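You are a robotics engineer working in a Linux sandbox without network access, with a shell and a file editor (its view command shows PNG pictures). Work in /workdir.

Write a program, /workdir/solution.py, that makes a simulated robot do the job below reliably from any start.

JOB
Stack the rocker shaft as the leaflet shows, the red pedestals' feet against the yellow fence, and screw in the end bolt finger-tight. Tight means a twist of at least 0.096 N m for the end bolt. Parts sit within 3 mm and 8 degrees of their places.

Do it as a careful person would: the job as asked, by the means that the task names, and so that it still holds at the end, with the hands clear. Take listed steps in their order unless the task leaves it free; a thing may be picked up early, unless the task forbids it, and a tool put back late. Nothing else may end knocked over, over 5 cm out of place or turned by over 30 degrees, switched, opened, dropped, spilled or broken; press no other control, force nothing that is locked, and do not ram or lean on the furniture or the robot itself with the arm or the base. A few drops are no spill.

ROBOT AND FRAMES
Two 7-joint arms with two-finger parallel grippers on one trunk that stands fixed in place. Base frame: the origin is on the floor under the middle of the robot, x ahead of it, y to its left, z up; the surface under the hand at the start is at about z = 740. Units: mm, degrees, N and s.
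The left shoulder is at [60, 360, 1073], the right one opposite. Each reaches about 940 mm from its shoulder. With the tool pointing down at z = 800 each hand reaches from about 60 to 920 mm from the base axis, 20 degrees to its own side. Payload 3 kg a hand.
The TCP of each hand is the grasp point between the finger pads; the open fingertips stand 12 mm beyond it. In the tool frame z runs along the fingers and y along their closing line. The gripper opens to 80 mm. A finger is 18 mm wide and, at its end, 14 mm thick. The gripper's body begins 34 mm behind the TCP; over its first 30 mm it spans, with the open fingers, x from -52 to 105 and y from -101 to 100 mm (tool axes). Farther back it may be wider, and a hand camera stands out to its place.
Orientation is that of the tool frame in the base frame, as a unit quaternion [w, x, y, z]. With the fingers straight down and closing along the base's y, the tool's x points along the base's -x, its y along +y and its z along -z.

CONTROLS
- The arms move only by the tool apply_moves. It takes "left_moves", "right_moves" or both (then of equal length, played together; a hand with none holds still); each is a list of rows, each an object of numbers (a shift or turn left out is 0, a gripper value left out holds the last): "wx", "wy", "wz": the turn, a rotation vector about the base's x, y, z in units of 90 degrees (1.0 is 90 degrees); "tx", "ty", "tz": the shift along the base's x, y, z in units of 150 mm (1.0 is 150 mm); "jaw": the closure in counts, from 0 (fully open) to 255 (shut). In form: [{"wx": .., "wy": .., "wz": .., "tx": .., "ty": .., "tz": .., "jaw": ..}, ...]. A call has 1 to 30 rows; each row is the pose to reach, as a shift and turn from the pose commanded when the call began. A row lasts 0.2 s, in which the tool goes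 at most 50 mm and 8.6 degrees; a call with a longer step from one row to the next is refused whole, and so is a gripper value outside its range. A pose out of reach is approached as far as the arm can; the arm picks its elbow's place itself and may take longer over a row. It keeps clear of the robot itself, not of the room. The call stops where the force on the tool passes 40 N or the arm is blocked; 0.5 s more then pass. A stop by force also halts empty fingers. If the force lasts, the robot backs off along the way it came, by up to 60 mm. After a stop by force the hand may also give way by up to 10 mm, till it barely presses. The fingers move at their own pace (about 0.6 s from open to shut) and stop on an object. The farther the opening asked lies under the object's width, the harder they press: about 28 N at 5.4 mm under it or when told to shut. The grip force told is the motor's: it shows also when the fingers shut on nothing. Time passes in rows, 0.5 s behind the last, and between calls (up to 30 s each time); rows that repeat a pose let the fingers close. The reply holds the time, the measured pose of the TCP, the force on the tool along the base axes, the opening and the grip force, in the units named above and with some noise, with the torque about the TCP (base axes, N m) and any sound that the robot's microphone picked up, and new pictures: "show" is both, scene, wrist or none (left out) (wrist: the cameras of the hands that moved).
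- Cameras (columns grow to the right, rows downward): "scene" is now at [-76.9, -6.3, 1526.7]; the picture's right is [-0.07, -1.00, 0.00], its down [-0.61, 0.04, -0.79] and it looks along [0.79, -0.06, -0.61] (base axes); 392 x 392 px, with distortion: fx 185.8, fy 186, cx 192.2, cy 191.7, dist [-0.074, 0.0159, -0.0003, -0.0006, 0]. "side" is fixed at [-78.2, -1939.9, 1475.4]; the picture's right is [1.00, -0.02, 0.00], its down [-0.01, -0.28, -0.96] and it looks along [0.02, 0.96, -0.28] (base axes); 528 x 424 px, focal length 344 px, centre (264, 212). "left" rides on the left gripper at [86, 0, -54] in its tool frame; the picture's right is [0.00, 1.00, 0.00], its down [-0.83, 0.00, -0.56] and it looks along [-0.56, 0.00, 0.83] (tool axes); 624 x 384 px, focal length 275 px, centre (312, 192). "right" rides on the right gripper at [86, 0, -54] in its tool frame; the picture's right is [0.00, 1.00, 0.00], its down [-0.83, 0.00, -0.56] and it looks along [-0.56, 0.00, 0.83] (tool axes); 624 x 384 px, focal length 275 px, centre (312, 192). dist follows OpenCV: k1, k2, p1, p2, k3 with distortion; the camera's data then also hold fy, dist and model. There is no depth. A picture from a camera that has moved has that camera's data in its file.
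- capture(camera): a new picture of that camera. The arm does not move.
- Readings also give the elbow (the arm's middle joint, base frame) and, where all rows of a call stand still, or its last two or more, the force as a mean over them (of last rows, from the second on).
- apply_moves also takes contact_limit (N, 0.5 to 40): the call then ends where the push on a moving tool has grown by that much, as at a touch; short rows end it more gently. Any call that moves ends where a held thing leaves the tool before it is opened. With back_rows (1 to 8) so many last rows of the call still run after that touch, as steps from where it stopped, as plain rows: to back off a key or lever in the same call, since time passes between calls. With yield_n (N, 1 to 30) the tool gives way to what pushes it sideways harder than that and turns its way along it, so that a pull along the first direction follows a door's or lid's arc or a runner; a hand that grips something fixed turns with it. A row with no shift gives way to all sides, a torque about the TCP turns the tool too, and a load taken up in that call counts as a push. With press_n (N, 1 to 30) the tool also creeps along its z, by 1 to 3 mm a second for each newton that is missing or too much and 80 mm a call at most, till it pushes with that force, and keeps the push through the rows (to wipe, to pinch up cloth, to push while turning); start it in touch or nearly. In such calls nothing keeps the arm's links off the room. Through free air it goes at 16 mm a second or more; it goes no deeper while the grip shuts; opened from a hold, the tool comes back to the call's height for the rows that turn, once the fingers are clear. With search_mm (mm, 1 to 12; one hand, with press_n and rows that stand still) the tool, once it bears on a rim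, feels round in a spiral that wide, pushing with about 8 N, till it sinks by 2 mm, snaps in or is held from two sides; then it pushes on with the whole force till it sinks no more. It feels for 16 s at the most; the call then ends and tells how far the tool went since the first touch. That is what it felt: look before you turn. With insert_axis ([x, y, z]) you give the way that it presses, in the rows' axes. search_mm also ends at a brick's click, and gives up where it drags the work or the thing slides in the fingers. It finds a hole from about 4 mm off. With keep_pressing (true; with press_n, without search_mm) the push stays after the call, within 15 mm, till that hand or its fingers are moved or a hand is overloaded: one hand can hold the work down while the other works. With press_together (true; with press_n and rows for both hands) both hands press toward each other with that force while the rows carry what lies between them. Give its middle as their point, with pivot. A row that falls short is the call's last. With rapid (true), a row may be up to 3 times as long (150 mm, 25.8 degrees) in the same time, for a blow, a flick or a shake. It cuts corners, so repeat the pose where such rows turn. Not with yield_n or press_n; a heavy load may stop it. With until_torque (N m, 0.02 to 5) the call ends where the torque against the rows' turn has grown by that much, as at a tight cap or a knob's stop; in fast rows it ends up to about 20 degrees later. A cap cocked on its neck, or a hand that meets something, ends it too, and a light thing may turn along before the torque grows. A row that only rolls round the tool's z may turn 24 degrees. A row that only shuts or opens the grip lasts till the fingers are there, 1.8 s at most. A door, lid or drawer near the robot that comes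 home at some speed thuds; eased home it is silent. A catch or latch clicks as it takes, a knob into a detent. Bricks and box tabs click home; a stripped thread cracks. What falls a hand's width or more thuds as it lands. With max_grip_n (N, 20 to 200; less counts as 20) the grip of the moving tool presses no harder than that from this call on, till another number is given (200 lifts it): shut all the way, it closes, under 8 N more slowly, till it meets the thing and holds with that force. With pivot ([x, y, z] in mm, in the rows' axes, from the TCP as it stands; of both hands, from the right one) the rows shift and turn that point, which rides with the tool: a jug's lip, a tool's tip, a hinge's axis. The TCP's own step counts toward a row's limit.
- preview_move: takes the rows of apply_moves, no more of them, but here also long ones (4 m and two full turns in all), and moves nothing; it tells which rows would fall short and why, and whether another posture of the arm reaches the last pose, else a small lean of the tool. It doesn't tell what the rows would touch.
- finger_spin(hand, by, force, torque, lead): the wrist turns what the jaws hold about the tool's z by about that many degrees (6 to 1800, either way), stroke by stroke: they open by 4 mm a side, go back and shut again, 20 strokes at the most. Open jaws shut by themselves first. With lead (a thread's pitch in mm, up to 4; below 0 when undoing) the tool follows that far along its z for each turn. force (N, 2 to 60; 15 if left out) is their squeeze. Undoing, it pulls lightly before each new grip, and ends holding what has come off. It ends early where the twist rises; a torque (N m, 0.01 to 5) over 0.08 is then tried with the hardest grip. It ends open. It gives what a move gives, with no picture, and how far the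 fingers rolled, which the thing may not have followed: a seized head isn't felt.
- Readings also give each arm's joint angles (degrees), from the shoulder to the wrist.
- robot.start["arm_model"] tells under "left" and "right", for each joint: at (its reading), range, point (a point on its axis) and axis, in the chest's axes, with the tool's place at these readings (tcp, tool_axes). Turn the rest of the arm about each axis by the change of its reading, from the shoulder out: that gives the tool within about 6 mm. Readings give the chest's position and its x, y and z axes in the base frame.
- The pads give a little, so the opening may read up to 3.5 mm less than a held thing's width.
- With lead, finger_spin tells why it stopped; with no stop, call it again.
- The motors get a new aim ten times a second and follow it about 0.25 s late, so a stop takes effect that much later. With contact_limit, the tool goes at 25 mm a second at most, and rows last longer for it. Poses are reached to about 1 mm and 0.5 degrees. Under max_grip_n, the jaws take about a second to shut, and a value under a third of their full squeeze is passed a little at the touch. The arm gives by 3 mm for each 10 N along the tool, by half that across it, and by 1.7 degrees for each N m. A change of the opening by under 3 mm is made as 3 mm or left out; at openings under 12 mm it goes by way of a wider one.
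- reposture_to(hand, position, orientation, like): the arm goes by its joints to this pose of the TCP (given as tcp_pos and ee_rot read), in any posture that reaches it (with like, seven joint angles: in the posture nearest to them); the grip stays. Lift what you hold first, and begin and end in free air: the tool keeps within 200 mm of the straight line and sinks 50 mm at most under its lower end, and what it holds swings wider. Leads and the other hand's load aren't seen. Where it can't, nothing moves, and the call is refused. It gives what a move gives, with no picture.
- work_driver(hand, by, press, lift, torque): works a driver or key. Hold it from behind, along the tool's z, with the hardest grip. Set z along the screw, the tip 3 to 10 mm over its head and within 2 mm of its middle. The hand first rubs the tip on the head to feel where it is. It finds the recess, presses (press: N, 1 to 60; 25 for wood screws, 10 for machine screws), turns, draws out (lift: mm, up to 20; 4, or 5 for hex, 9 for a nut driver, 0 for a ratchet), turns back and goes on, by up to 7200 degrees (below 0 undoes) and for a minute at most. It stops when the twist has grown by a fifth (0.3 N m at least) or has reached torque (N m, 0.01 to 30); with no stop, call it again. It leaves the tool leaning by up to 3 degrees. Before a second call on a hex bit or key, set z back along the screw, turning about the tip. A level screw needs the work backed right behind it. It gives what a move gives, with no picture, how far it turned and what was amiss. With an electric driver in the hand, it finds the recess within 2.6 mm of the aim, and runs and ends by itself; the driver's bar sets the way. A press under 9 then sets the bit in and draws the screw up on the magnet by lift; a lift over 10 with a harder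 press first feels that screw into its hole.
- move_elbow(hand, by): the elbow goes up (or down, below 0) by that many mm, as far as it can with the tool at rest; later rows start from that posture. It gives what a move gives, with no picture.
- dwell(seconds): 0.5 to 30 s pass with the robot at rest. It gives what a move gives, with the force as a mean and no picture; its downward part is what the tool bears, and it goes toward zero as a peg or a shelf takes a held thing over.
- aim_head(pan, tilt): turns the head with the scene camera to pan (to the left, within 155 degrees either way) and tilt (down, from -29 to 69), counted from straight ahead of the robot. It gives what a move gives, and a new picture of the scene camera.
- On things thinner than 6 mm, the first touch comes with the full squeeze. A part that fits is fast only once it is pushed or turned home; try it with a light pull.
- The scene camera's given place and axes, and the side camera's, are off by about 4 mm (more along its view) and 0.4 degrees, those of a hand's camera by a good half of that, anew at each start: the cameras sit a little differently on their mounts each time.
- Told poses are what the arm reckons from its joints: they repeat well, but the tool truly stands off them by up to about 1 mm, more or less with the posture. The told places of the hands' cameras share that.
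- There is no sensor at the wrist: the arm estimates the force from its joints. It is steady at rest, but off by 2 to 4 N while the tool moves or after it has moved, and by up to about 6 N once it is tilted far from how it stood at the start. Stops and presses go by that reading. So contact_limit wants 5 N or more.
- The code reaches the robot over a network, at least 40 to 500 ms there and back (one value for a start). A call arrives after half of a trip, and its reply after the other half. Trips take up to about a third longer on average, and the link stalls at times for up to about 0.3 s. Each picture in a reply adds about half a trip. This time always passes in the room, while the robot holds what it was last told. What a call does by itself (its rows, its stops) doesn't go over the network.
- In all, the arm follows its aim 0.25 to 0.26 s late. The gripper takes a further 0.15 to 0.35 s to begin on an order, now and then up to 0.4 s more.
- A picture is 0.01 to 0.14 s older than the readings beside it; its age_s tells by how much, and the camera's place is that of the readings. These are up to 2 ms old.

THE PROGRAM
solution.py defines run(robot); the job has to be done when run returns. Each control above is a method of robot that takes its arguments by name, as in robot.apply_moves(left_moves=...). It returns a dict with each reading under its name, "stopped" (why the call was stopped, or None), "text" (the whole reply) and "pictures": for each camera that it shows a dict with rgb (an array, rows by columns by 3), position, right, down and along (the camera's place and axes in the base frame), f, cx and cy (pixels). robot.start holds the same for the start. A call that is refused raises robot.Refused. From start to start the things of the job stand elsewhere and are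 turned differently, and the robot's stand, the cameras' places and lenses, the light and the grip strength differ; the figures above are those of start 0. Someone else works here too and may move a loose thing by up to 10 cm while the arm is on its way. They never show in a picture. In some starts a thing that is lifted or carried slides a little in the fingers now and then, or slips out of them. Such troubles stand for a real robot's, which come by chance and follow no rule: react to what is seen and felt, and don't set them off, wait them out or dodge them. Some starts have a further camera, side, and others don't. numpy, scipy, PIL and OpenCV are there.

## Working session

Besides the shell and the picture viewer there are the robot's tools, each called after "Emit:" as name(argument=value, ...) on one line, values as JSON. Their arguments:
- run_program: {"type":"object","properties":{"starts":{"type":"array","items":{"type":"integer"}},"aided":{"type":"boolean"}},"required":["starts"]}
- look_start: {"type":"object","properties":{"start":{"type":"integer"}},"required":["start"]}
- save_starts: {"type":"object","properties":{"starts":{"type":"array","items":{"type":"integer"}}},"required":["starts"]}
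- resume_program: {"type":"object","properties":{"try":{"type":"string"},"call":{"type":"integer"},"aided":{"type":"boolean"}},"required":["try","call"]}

Start 0 reads:
t: 0.0
left_tcp_pos: [552.1, 352.7, 1171.3]
left_ee_rot: [0.0, 0.001, 1.0, 0.0]
left_wrist_force: [0.0, 0.0, 0.0]
left_ft_torque: [0.0, 0.0, 0.0]
left_grip_width: 80.0
left_grasp_force: 0.0
left_joint angles: [2.6, -12.6, -1.6, 117.8, -0.4, 74.8, 1.1]
left_elbow: [71.9, 361.9, 1399.1]
right_tcp_pos: [502.2, -131.8, 1179.0]
right_ee_rot: [0.0, 0.001, 1.0, 0.0]
right_wrist_force: [0.0, 0.0, 0.0]
right_ft_torque: [0.0, 0.0, 0.0]
right_grip_width: 80.0
right_grasp_force: 0.0
right_joint angles: [20.3, -11.7, 6.4, 115.7, 1.3, 75.9, 26.3]
right_elbow: [72.0, -345.9, 1399.0]
chest position: [-0.0, 0.2, 1073.0]
chest axes: [[1.0, -0.0004, 0.0], [0.0004, 1.0, 0.0], [0.0, 0.0, 1.0]]
head pan, tilt: [-4.2, 37.9]
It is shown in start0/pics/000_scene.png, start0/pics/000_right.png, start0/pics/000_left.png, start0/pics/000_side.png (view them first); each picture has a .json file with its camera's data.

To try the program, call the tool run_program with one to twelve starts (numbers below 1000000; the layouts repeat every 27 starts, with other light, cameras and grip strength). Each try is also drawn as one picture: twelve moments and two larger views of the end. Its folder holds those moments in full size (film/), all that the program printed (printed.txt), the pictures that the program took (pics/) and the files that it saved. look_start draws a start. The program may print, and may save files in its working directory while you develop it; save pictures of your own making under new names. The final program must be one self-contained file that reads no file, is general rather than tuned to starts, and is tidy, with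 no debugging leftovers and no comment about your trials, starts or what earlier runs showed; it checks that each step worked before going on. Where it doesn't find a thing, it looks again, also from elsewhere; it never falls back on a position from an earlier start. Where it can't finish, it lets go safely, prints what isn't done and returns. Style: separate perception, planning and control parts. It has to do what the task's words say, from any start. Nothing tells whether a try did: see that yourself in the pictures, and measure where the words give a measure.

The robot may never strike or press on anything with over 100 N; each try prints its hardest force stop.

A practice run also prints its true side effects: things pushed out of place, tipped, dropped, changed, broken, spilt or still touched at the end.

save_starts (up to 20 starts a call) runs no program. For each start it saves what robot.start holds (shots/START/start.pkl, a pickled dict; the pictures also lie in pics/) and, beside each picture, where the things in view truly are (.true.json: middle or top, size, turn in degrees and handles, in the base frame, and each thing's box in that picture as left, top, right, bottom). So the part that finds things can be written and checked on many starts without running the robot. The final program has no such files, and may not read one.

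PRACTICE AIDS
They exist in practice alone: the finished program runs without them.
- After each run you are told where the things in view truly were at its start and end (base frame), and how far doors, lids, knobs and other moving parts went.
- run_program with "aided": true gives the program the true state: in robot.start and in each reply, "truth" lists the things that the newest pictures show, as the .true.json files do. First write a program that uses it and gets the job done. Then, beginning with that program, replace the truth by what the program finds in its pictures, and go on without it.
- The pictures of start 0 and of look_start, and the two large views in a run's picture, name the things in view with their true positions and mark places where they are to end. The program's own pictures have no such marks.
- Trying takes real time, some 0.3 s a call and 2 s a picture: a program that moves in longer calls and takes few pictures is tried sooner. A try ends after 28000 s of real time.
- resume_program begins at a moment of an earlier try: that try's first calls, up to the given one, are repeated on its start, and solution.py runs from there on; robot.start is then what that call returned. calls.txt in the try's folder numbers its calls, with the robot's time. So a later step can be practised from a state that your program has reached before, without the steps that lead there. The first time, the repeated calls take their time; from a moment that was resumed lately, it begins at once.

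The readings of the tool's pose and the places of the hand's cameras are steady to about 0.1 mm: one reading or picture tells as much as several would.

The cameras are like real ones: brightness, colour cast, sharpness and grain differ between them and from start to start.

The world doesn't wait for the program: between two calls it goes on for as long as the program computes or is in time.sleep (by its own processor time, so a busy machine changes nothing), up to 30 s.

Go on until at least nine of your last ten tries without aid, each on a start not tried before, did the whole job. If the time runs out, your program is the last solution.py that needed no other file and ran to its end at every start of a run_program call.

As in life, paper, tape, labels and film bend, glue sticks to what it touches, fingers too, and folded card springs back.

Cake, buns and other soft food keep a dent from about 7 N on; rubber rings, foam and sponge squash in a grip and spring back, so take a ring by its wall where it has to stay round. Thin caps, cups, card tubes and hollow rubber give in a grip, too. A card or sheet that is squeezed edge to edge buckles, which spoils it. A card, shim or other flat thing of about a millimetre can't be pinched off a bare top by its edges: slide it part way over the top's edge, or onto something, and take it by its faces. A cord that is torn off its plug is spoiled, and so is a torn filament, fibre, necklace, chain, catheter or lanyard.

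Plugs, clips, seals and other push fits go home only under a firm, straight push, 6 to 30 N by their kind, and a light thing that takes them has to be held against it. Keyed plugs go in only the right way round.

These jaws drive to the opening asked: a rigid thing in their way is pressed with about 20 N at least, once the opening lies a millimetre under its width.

```bash
cd /workdir; ls -laR . | head -50; nproc; free -g; python3 -c "import cv2, scipy, numpy; print(cv2.__version__, scipy.__version__, numpy.__version__)"; python3 --version; pip list 2>/dev/null
```

```text
.:
total 16
drwxr-xr-x  4 agent agent 4096 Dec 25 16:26 .
drwxr-xr-x 22 root  root  4096 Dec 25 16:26 ..
drwxr-xr-x  2 agent agent 4096 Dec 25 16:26 pics
drwxr-xr-x  3 agent agent 4096 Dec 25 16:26 start0

./pics:
total 8
drwxr-xr-x 2 agent agent 4096 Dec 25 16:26 .
drwxr-xr-x 4 agent agent 4096 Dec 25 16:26 ..

./start0:
total 12
drwxr-xr-x 3 agent agent 4096 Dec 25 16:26 .
drwxr-xr-x 4 agent agent 4096 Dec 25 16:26 ..
drwxr-xr-x 2 agent agent 4096 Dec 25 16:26 pics

./start0/pics:
total 1360
drwxr-xr-x 2 agent agent   4096 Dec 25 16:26 .
drwxr-xr-x 3 agent agent   4096 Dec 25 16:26 ..
-rw-r--r-- 1 agent agent    194 Jan  1  1970 000_left.json
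-rw-r--r-- 1 agent agent 330524 Jan  1  1970 000_left.png
-rw-r--r-- 1 agent agent    191 Jan  1  1970 000_right.json
-rw-r--r-- 1 agent agent 385866 Jan  1  1970 000_right.png
-rw-r--r-- 1 agent agent    274 Jan  1  1970 000_scene.json
-rw-r--r-- 1 agent agent 276101 Jan  1  1970 000_scene.png
-rw-r--r-- 1 agent agent    195 Jan  1  1970 000_side.json
-rw-r--r-- 1 agent agent 366453 Jan  1  1970 000_side.png
2
               total        used        free      shared  buff/cache   available
Mem:               3           0           3           0           0           3
Swap:              0           0           0
4.12.0 1.16.1 2.3.5
Python 3.13.15
```

View /workdir/start0/pics/000_scene.png

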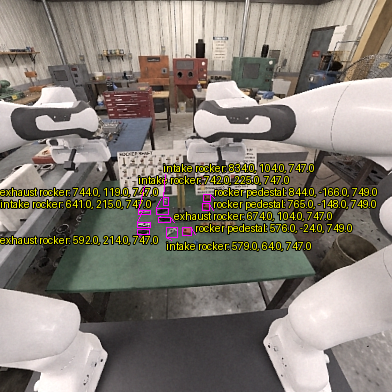

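View /workdir/start0/pics/000_right.png

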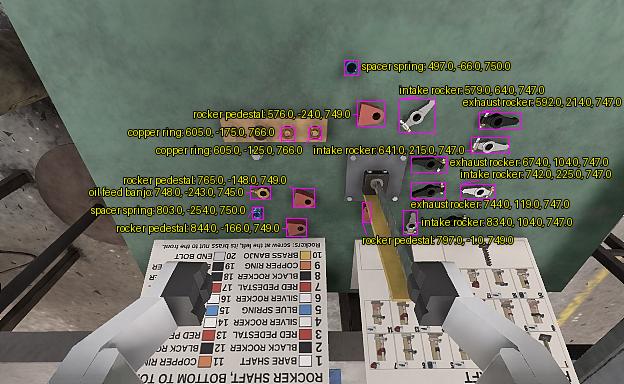

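View /workdir/start0/pics/000_left.png

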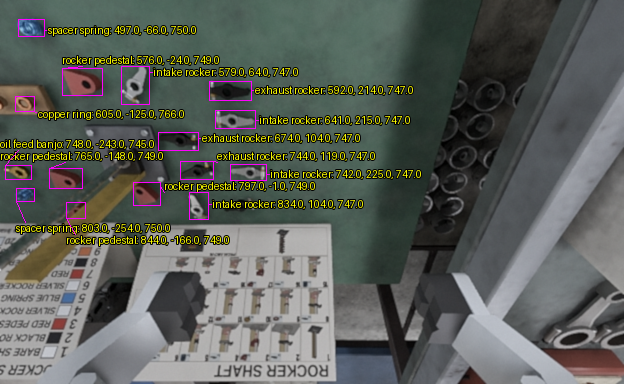

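View /workdir/start0/pics/000_side.png

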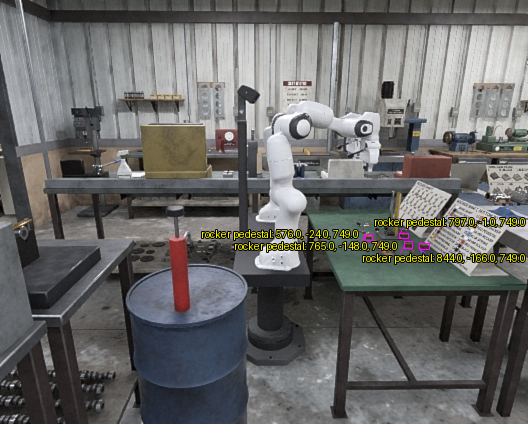

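Emit:
save_starts(starts=[0,1,2,3,4,5,6,7,8,9,10,11,12,13,14,15,16,17,18,19])

```text
shots/0: start.pkl, pics/000_scene.true.json, pics/000_right.true.json, pics/000_left.true.json, pics/000_side.true.json
shots/1: start.pkl, pics/000_scene.true.json, pics/000_right.true.json, pics/000_left.true.json, pics/000_side.true.json
shots/2: start.pkl, pics/000_scene.true.json, pics/000_right.true.json, pics/000_left.true.json, pics/000_side.true.json
shots/3: start.pkl, pics/000_scene.true.json, pics/000_right.true.json, pics/000_left.true.json, pics/000_side.true.json
shots/4: start.pkl, pics/000_scene.true.json, pics/000_right.true.json, pics/000_left.true.json, pics/000_side.true.json
shots/5: start.pkl, pics/000_scene.true.json, pics/000_right.true.json, pics/000_left.true.json, pics/000_side.true.json
shots/6: start.pkl, pics/000_scene.true.json, pics/000_right.true.json, pics/000_left.true.json, pics/000_side.true.json
shots/7: start.pkl, pics/000_scene.true.json, pics/000_right.true.json, pics/000_left.true.json, pics/000_side.true.json
shots/8: start.pkl, pics/000_scene.true.json, pics/000_right.true.json, pics/000_left.true.json, pics/000_side.true.json
shots/9: start.pkl, pics/000_scene.true.json, pics/000_right.true.json, pics/000_left.true.json, pics/000_side.true.json
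shots/10: start.pkl, pics/000_scene.true.json, pics/000_right.true.json, pics/000_left.true.json, pics/000_side.true.json
shots/11: start.pkl, pics/000_scene.true.json, pics/000_right.true.json, pics/000_left.true.json, pics/000_side.true.json
shots/12: start.pkl, pics/000_scene.true.json, pics/000_right.true.json, pics/000_left.true.json, pics/000_side.true.json
shots/13: start.pkl, pics/000_scene.true.json, pics/000_right.true.json, pics/000_left.true.json, pics/000_side.true.json
shots/14: start.pkl, pics/000_scene.true.json, pics/000_right.true.json, pics/000_left.true.json, pics/000_side.true.json
shots/15: start.pkl, pics/000_scene.true.json, pics/000_right.true.json, pics/000_left.true.json, pics/000_side.true.json
shots/16: start.pkl, pics/000_scene.true.json, pics/000_right.true.json, pics/000_left.true.json, pics/000_side.true.json
shots/17: start.pkl, pics/000_scene.true.json, pics/000_right.true.json, pics/000_left.true.json, pics/000_side.true.json
shots/18: start.pkl, pics/000_scene.true.json, pics/000_right.true.json, pics/000_left.true.json, pics/000_side.true.json
shots/19: start.pkl, pics/000_scene.true.json, pics/000_right.true.json, pics/000_left.true.json, pics/000_side.true.json
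```

```bash
cd /workdir; cat start0/pics/*.json; ls -R shots/0; cat shots/0/pics/*true.json
```

```text
{"position": [466.6, 353.3, 1225.1], "right": [-0.0002, 1.0, 0.0005], "down": [0.8273, -0.0001, 0.5617], "along": [0.5617, 0.0006, -0.8273], "f": 275.0, "cx": 312.0, "cy": 192.0, "age_s": 0.028}{"position": [417.3, -131.4, 1232.5], "right": [-0.0002, 1.0, 0.0002], "down": [0.8272, 0.0, 0.5619], "along": [0.5619, 0.0003, -0.8272], "f": 275.0, "cx": 312.0, "cy": 192.0, "age_s": 0.017}{"position": [-76.9, -6.3, 1526.7], "right": [-0.0728, -0.9973, 0.0], "down": [-0.6124, 0.0447, -0.7893], "along": [0.7872, -0.0575, -0.614], "f": 185.8, "cx": 192.2, "cy": 191.7, "fy": 186.0, "dist": [-0.074, 0.0159, -0.0003, -0.0006, 0], "model": "radial", "age_s": 0.016}{"position": [-78.2, -1939.9, 1475.4], "right": [0.9998, -0.0196, 0.0], "down": [-0.0055, -0.2798, -0.96], "along": [0.0188, 0.9599, -0.2799], "f": 344.1, "cx": 264.0, "cy": 212.0, "age_s": 0.02}shots/0:
pics
start.pkl

shots/0/pics:
000_left.json
000_left.png
000_left.true.json
000_right.json
000_right.png
000_right.true.json
000_scene.json
000_scene.png
000_scene.true.json
000_side.json
000_side.png
000_side.true.json
{"time_s": 0.0, "things": [{"name": "exhaust rocker", "centre": [592.0, 214.0, 747.0], "size": [69.0, 28.0, 14.0], "yaw": 85.0, "tilt": 0, "foot_top_z": [740.0, 754.0], "box": [209, 81, 251, 100]}, {"name": "rocker pedestal", "centre": [576.0, -24.0, 749.0], "size": [38.0, 44.0, 18.0], "yaw": 175.0, "tilt": 0, "foot_top_z": [740.0, 758.0], "box": [62, 68, 102, 95]}, {"name": "intake rocker", "centre": [579.0, 64.0, 747.0], "size": [69.0, 28.0, 14.0], "yaw": 135.0, "tilt": 0, "foot_top_z": [740.0, 754.0], "box": [121, 66, 149, 104]}, {"name": "spacer spring", "centre": [803.0, -254.0, 750.0], "size": [21.0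, 21.0, 20.0], "yaw": 45.0, "tilt": 0, "foot_top_z": [740.0, 760.0], "box": [16, 188, 34, 201]}, {"name": "intake rocker", "centre": [641.0, 215.0, 747.0], "size": [69.0, 28.0, 14.0], "yaw": 85.0, "tilt": 0, "foot_top_z": [740.0, 754.0], "box": [215, 110, 255, 128]}, {"name": "rocker pedestal", "centre": [765.0, -148.0, 749.0], "size": [38.0, 44.0, 18.0], "yaw": 169.0, "tilt": 0, "foot_top_z": [740.0, 758.0], "box": [49, 168, 82, 188]}, {"name": "exhaust rocker", "centre": [674.0, 104.0, 747.0], "size": [69.0, 28.0, 14.0], "yaw": -102.0, "tilt": 0, "foot_top_z": [740.0, 754.0], "box": [158, 132, 198, 150]}, {"name": "copper ring", "centre": [605.0, -125.0, 766.0], "size": [23.0, 23.0, 5.0], "yaw": -86.0, "tilt": 0, "foot_top_z": [764.0, 769.0], "box": [15, 96, 34, 111]}, {"name": "oil feed banjo", "centre": [748.0, -243.0, 745.0], "size": [27.0, 42.0, 10.0], "yaw": -11.0, "tilt": 0, "foot_top_z": [740.0, 750.0], "box": [5, 165, 31, 179]}, {"name": "copper ring", "centre": [605.0, -175.0, 766.0], "size": [23.0, 23.0, 5.0], "yaw": -95.0, "tilt": 0, "foot_top_z": [764.0, 769.0]}, {"name": "exhaust rocker", "centre": [744.0, 119.0, 747.0], "size": [69.0, 28.0, 14.0], "yaw": -77.0, "tilt": 0, "foot_top_z": [740.0, 754.0], "box": [180, 161, 213, 179]}, {"name": "rocker pedestal", "centre": [797.0, -1.0, 749.0], "size": [38.0, 44.0, 18.0], "yaw": -74.0, "tilt": 0, "foot_top_z": [740.0, 758.0], "box": [133, 182, 160, 205]}, {"name": "intake rocker", "centre": [742.0, 225.0, 747.0], "size": [69.0, 28.0, 14.0], "yaw": -99.0, "tilt": 0, "foot_top_z": [740.0, 754.0], "box": [230, 164, 266, 180]}, {"name": "spacer spring", "centre": [497.0, -66.0, 750.0], "size": [21.0, 21.0, 20.0], "yaw": -146.0, "tilt": 0, "foot_top_z": [740.0, 760.0], "box": [18, 19, 44, 36]}, {"name": "intake rocker",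 "centre": [834.0, 104.0, 747.0], "size": [69.0, 28.0, 14.0], "yaw": -178.0, "tilt": 0, "foot_top_z": [740.0, 754.0], "box": [189, 192, 208, 219]}, {"name": "rocker pedestal", "centre": [844.0, -166.0, 749.0], "size": [38.0, 44.0, 18.0], "yaw": -173.0, "tilt": 0, "foot_top_z": [740.0, 758.0], "box": [66, 202, 85, 218]}]}{"time_s": 0.0, "things": [{"name": "exhaust rocker", "centre": [592.0, 214.0, 747.0], "size": [69.0, 28.0, 14.0], "yaw": 85.0, "tilt": 0, "foot_top_z": [740.0, 754.0], "box": [479, 112, 520, 129]}, {"name": "rocker pedestal", "centre": [576.0, -24.0, 749.0], "size": [38.0, 44.0, 18.0], "yaw": 175.0, "tilt": 0, "foot_top_z": [740.0, 758.0], "box": [357, 101, 384, 126]}, {"name": "intake rocker", "centre": [579.0, 64.0, 747.0], "size": [69.0, 28.0, 14.0], "yaw": 135.0, "tilt": 0, "foot_top_z": [740.0, 754.0], "box": [399, 99, 435, 132]}, {"name": "spacer spring", "centre": [803.0, -254.0, 750.0], "size": [21.0, 21.0, 20.0], "yaw": 45.0, "tilt": 0, "foot_top_z": [740.0, 760.0], "box": [252, 207, 263, 219]}, {"name": "intake rocker", "centre": [641.0, 215.0, 747.0], "size": [69.0, 28.0, 14.0], "yaw": 85.0, "tilt": 0, "foot_top_z": [740.0, 754.0], "box": [471, 137, 509, 153]}, {"name": "rocker pedestal", "centre": [765.0, -148.0, 749.0], "size": [38.0, 44.0, 18.0], "yaw": 169.0, "tilt": 0, "foot_top_z": [740.0, 758.0], "box": [293, 188, 314, 207]}, {"name": "exhaust rocker", "centre": [674.0, 104.0, 747.0], "size": [69.0, 28.0, 14.0], "yaw": -102.0, "tilt": 0, "foot_top_z": [740.0, 754.0], "box": [411, 156, 446, 172]}, {"name": "copper ring", "centre": [605.0, -125.0, 766.0], "size": [23.0, 23.0, 5.0], "yaw": -86.0, "tilt": 0, "foot_top_z": [764.0, 769.0], "box": [309, 127, 321, 139]}, {"name": "oil feed banjo", "centre": [748.0, -243.0, 745.0], "size": [27.0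, 42.0, 10.0], "yaw": -11.0, "tilt": 0, "foot_top_z": [740.0, 750.0], "box": [250, 186, 270, 199]}, {"name": "copper ring", "centre": [605.0, -175.0, 766.0], "size": [23.0, 23.0, 5.0], "yaw": -95.0, "tilt": 0, "foot_top_z": [764.0, 769.0], "box": [281, 127, 294, 140]}, {"name": "exhaust rocker", "centre": [744.0, 119.0, 747.0], "size": [69.0, 28.0, 14.0], "yaw": -77.0, "tilt": 0, "foot_top_z": [740.0, 754.0], "box": [411, 182, 445, 198]}, {"name": "rocker pedestal", "centre": [797.0, -1.0, 749.0], "size": [38.0, 44.0, 18.0], "yaw": -74.0, "tilt": 0, "foot_top_z": [740.0, 758.0], "box": [362, 202, 370, 222]}, {"name": "intake rocker", "centre": [742.0, 225.0, 747.0], "size": [69.0, 28.0, 14.0], "yaw": -99.0, "tilt": 0, "foot_top_z": [740.0, 754.0], "box": [460, 184, 494, 198]}, {"name": "spacer spring", "centre": [497.0, -66.0, 750.0], "size": [21.0, 21.0, 20.0], "yaw": -146.0, "tilt": 0, "foot_top_z": [740.0, 760.0], "box": [344, 60, 358, 75]}, {"name": "intake rocker", "centre": [834.0, 104.0, 747.0], "size": [69.0, 28.0, 14.0], "yaw": -178.0, "tilt": 0, "foot_top_z": [740.0, 754.0], "box": [403, 210, 417, 234]}, {"name": "rocker pedestal", "centre": [844.0, -166.0, 749.0], "size": [38.0, 44.0, 18.0], "yaw": -173.0, "tilt": 0, "foot_top_z": [740.0, 758.0], "box": [286, 218, 306, 236]}]}{"time_s": 0.0, "things": [{"name": "exhaust rocker", "centre": [592.0, 214.0, 747.0], "size": [69.0, 28.0, 14.0], "yaw": 85.0, "tilt": 0, "foot_top_z": [740.0, 754.0], "box": [137, 229, 149, 234]}, {"name": "rocker pedestal", "centre": [576.0, -24.0, 749.0], "size": [38.0, 44.0, 18.0], "yaw": 175.0, "tilt": 0, "foot_top_z": [740.0, 758.0], "box": [182, 227, 191, 235]}, {"name": "intake rocker", "centre": [579.0, 64.0, 747.0], "size": [69.0, 28.0, 14.0], "yaw": 135.0, "tilt": 0, "foot_top_z":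 [740.0, 754.0], "box": [166, 227, 177, 237]}, {"name": "spacer spring", "centre": [803.0, -254.0, 750.0], "size": [21.0, 21.0, 20.0], "yaw": 45.0, "tilt": 0, "foot_top_z": [740.0, 760.0]}, {"name": "intake rocker", "centre": [641.0, 215.0, 747.0], "size": [69.0, 28.0, 14.0], "yaw": 85.0, "tilt": 0, "foot_top_z": [740.0, 754.0], "box": [137, 222, 150, 227]}, {"name": "rocker pedestal", "centre": [765.0, -148.0, 749.0], "size": [38.0, 44.0, 18.0], "yaw": 169.0, "tilt": 0, "foot_top_z": [740.0, 758.0], "box": [202, 203, 209, 210]}, {"name": "exhaust rocker", "centre": [674.0, 104.0, 747.0], "size": [69.0, 28.0, 14.0], "yaw": -102.0, "tilt": 0, "foot_top_z": [740.0, 754.0], "box": [158, 217, 170, 222]}, {"name": "copper ring", "centre": [605.0, -125.0, 766.0], "size": [23.0, 23.0, 5.0], "yaw": -86.0, "tilt": 0, "foot_top_z": [764.0, 769.0]}, {"name": "oil feed banjo", "centre": [748.0, -243.0, 745.0], "size": [27.0, 42.0, 10.0], "yaw": -11.0, "tilt": 0, "foot_top_z": [740.0, 750.0]}, {"name": "copper ring", "centre": [605.0, -175.0, 766.0], "size": [23.0, 23.0, 5.0], "yaw": -95.0, "tilt": 0, "foot_top_z": [764.0, 769.0]}, {"name": "exhaust rocker", "centre": [744.0, 119.0, 747.0], "size": [69.0, 28.0, 14.0], "yaw": -77.0, "tilt": 0, "foot_top_z": [740.0, 754.0], "box": [156, 208, 168, 214]}, {"name": "rocker pedestal", "centre": [797.0, -1.0, 749.0], "size": [38.0, 44.0, 18.0], "yaw": -74.0, "tilt": 0, "foot_top_z": [740.0, 758.0]}, {"name": "intake rocker", "centre": [742.0, 225.0, 747.0], "size": [69.0, 28.0, 14.0], "yaw": -99.0, "tilt": 0, "foot_top_z": [740.0, 754.0], "box": [138, 210, 150, 214]}, {"name": "spacer spring", "centre": [497.0, -66.0, 750.0], "size": [21.0, 21.0, 20.0], "yaw": -146.0, "tilt": 0, "foot_top_z": [740.0, 760.0]}, {"name": "intake rocker", "centre":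 [834.0, 104.0, 747.0], "size": [69.0, 28.0, 14.0], "yaw": -178.0, "tilt": 0, "foot_top_z": [740.0, 754.0], "box": [163, 197, 168, 205]}, {"name": "rocker pedestal", "centre": [844.0, -166.0, 749.0], "size": [38.0, 44.0, 18.0], "yaw": -173.0, "tilt": 0, "foot_top_z": [740.0, 758.0], "box": [203, 194, 210, 201]}]}{"time_s": 0.0, "things": [{"name": "exhaust rocker", "centre": [592.0, 214.0, 747.0], "size": [69.0, 28.0, 14.0], "yaw": 85.0, "tilt": 0, "foot_top_z": [740.0, 754.0]}, {"name": "rocker pedestal", "centre": [576.0, -24.0, 749.0], "size": [38.0, 44.0, 18.0], "yaw": 175.0, "tilt": 0, "foot_top_z": [740.0, 758.0], "box": [365, 234, 372, 240]}, {"name": "intake rocker", "centre": [579.0, 64.0, 747.0], "size": [69.0, 28.0, 14.0], "yaw": 135.0, "tilt": 0, "foot_top_z": [740.0, 754.0]}, {"name": "spacer spring", "centre": [803.0, -254.0, 750.0], "size": [21.0, 21.0, 20.0], "yaw": 45.0, "tilt": 0, "foot_top_z": [740.0, 760.0]}, {"name": "intake rocker", "centre": [641.0, 215.0, 747.0], "size": [69.0, 28.0, 14.0], "yaw": 85.0, "tilt": 0, "foot_top_z": [740.0, 754.0]}, {"name": "rocker pedestal", "centre": [765.0, -148.0, 749.0], "size": [38.0, 44.0, 18.0], "yaw": 169.0, "tilt": 0, "foot_top_z": [740.0, 758.0], "box": [404, 241, 412, 248]}, {"name": "exhaust rocker", "centre": [674.0, 104.0, 747.0], "size": [69.0, 28.0, 14.0], "yaw": -102.0, "tilt": 0, "foot_top_z": [740.0, 754.0]}, {"name": "copper ring", "centre": [605.0, -125.0, 766.0], "size": [23.0, 23.0, 5.0], "yaw": -86.0, "tilt": 0, "foot_top_z": [764.0, 769.0]}, {"name": "oil feed banjo", "centre": [748.0, -243.0, 745.0], "size": [27.0, 42.0, 10.0], "yaw": -11.0, "tilt": 0, "foot_top_z": [740.0, 750.0]}, {"name": "copper ring", "centre": [605.0, -175.0, 766.0], "size": [23.0, 23.0, 5.0], "yaw": -95.0, "tilt": 0,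 "foot_top_z": [764.0, 769.0]}, {"name": "exhaust rocker", "centre": [744.0, 119.0, 747.0], "size": [69.0, 28.0, 14.0], "yaw": -77.0, "tilt": 0, "foot_top_z": [740.0, 754.0]}, {"name": "rocker pedestal", "centre": [797.0, -1.0, 749.0], "size": [38.0, 44.0, 18.0], "yaw": -74.0, "tilt": 0, "foot_top_z": [740.0, 758.0], "box": [399, 233, 408, 238]}, {"name": "intake rocker", "centre": [742.0, 225.0, 747.0], "size": [69.0, 28.0, 14.0], "yaw": -99.0, "tilt": 0, "foot_top_z": [740.0, 754.0]}, {"name": "spacer spring", "centre": [497.0, -66.0, 750.0], "size": [21.0, 21.0, 20.0], "yaw": -146.0, "tilt": 0, "foot_top_z": [740.0, 760.0]}, {"name": "intake rocker", "centre": [834.0, 104.0, 747.0], "size": [69.0, 28.0, 14.0], "yaw": -178.0, "tilt": 0, "foot_top_z": [740.0, 754.0]}, {"name": "rocker pedestal", "centre": [844.0, -166.0, 749.0], "size": [38.0, 44.0, 18.0], "yaw": -173.0, "tilt": 0, "foot_top_z": [740.0, 758.0], "box": [419, 243, 429, 249]}]}
```

```bash
cd /workdir; mkdir -p v; cat > util.py <<'E'
import pickle, numpy as np, cv2, json
def load(s): return pickle.load(open(f'/workdir/shots/{s}/start.pkl','rb'))
def save(name, rgb, k=1, interp=cv2.INTER_CUBIC):
    if k!=1: rgb=cv2.resize(rgb,None,fx=k,fy=k,interpolation=interp)
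    if rgb.ndim==3: rgb=rgb[...,::-1]
    cv2.imwrite('/workdir/v/'+name+'.png', np.ascontiguousarray(rgb))
E
python3 -c "
from util import *
d=load(0)
for k,v in d.items():
    if k=='pictures':
        for c,p in v.items(): print(c,{a:(b.shape if a=='rgb' else b) for a,b in p.items()})
    else: print(k,v)
p=d['pictures']
save('a',p['right']['rgb'],3)
save('b',p['left']['rgb'],3)
save('c',p['scene']['rgb'][120:280,90:290],8)
save('d',p['side']['rgb'][160:310,330:528],8)
"
```

```text
stopped None
text t: 0.0
left_tcp_pos: [552.1, 352.7, 1171.3]
left_ee_rot: [0.0, 0.001, 1.0, 0.0]
left_wrist_force: [0.0, 0.0, 0.0]
left_ft_torque: [0.0, 0.0, 0.0]
left_grip_width: 80.0
left_grasp_force: 0.0
left_joint angles: [2.6, -12.6, -1.6, 117.8, -0.4, 74.8, 1.1]
left_elbow: [71.9, 361.9, 1399.1]
right_tcp_pos: [502.2, -131.8, 1179.0]
right_ee_rot: [0.0, 0.001, 1.0, 0.0]
right_wrist_force: [0.0, 0.0, 0.0]
right_ft_torque: [0.0, 0.0, 0.0]
right_grip_width: 80.0
right_grasp_force: 0.0
right_joint angles: [20.3, -11.7, 6.4, 115.7, 1.3, 75.9, 26.3]
right_elbow: [72.0, -345.9, 1399.0]
chest position: [-0.0, 0.2, 1073.0]
chest axes: [[1.0, -0.0004, 0.0], [0.0004, 1.0, 0.0], [0.0, 0.0, 1.0]]
head pan, tilt: [-4.2, 37.9]
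t 0.0
left_tcp_pos [552.1, 352.7, 1171.3]
left_ee_rot [0.0, 0.001, 1.0, 0.0]
left_wrist_force [0.0, 0.0, 0.0]
left_ft_torque [0.0, 0.0, 0.0]
left_grip_width 80.0
left_grasp_force 0.0
left_joint angles [2.6, -12.6, -1.6, 117.8, -0.4, 74.8, 1.1]
left_elbow [71.9, 361.9, 1399.1]
right_tcp_pos [502.2, -131.8, 1179.0]
right_ee_rot [0.0, 0.001, 1.0, 0.0]
right_wrist_force [0.0, 0.0, 0.0]
right_ft_torque [0.0, 0.0, 0.0]
right_grip_width 80.0
right_grasp_force 0.0
right_joint angles [20.3, -11.7, 6.4, 115.7, 1.3, 75.9, 26.3]
right_elbow [72.0, -345.9, 1399.0]
chest position [-0.0, 0.2, 1073.0]
chest axes [[1.0, -0.0004, 0.0], [0.0004, 1.0, 0.0], [0.0, 0.0, 1.0]]
head pan, tilt [-4.2, 37.9]
scene {'position': array([ -76.9,   -6.3, 1526.7]), 'right': array([-0.0728, -0.9973,  0.    ]), 'down': array([-0.6124,  0.0447, -0.7893]), 'along': array([ 0.7872, -0.0575, -0.614 ]), 'f': 185.8, 'cx': 192.2, 'cy': 191.7, 'fy': 186.0, 'dist': array([-0.074 ,  0.0159, -0.0003, -0.0006,  0.    ]), 'model': 'radial', 'age_s': 0.016, 'rgb': (392, 392, 3)}
right {'position': array([ 417.3, -131.4, 1232.5]), 'right': array([-2.e-04,  1.e+00,  2.e-04]), 'down': array([0.8272, 0.    , 0.5619]), 'along': array([ 5.619e-01,  3.000e-04, -8.272e-01]), 'f': 275.0, 'cx': 312.0, 'cy': 192.0, 'age_s': 0.017, 'rgb': (384, 624, 3)}
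left {'position': array([ 466.6,  353.3, 1225.1]), 'right': array([-2.e-04,  1.e+00,  5.e-04]), 'down': array([ 8.273e-01, -1.000e-04,  5.617e-01]), 'along': array([ 5.617e-01,  6.000e-04, -8.273e-01]), 'f': 275.0, 'cx': 312.0, 'cy': 192.0, 'age_s': 0.028, 'rgb': (384, 624, 3)}
side {'position': array([  -78.2, -1939.9,  1475.4]), 'right': array([ 0.9998, -0.0196,  0.    ]), 'down': array([-0.0055, -0.2798, -0.96  ]), 'along': array([ 0.0188,  0.9599, -0.2799]), 'f': 344.1, 'cx': 264.0, 'cy': 212.0, 'age_s': 0.02, 'rgb': (424, 528, 3)}
arm_model {'left': {'at': [2.61, -12.57, -1.62, 117.75, -0.37, 74.82, 1.09], 'range': [[-164.0, 164.0], [-99.0, 99.0], [-164.0, 164.0], [6.0, 174.0], [-164.0, 164.0], [-33.0, 179.0], [-209.0, 119.0]], 'point': [[60.0, 360.0, 0.0], [60.0, 360.0, 0.0], [-8.7, 363.1, 308.4], [71.8, 361.8, 326.4], [464.0, 354.6, 305.4], [464.0, 354.6, 305.4], [551.9, 352.9, 198.4]], 'axis': [[0.0, 0.0, -1.0], [0.0456, 0.999, 0.0], [0.2173, -0.0099, -0.976], [0.018, 0.9998, -0.0061], [-0.9649, 0.019, 0.262], [0.0198, 0.9998, 0.0001], [0.0001, -0.0002, 1.0]], 'slides': [False, False, False, False, False, False, False], 'tcp': [551.9, 352.9, 98.4], 'tool_axes': [[-1.0, 0.0007, 0.0001], [0.0007, 1.0, 0.0002], [-0.0001, 0.0002, -1.0]]}, 'right': {'at': [20.29, -11.71, 6.4, 115.69, 1.34, 75.95, 26.27], 'range': [[-164.0, 164.0], [-99.0, 99.0], [-164.0, 164.0], [6.0, 174.0], [-164.0, 164.0], [-33.0, 179.0], [-209.0, 119.0]], 'point': [[60.0, -360.0, 0.0], [60.0, -360.0, 0.0], [-0.1, -382.2, 309.4], [72.0, -345.8, 326.1], [423.2, -170.5, 312.9], [423.2, -170.5, 312.9], [502.2, -131.6, 205.9]], 'axis': [[0.0, 0.0, 1.0], [-0.3468, 0.938, 0.0], [-0.1903, -0.0704, 0.9792], [-0.447, 0.8942, -0.0226], [0.8702, 0.4288, -0.2427], [-0.4421, 0.897, 0.0], [0.0001, 0.0, -1.0]], 'slides':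 [False, False, False, False, False, False, False], 'tcp': [502.2, -131.6, 105.9], 'tool_axes': [[-1.0, 0.0005, -0.0001], [0.0005, 1.0, 0.0], [0.0001, 0.0, -1.0]]}}
```

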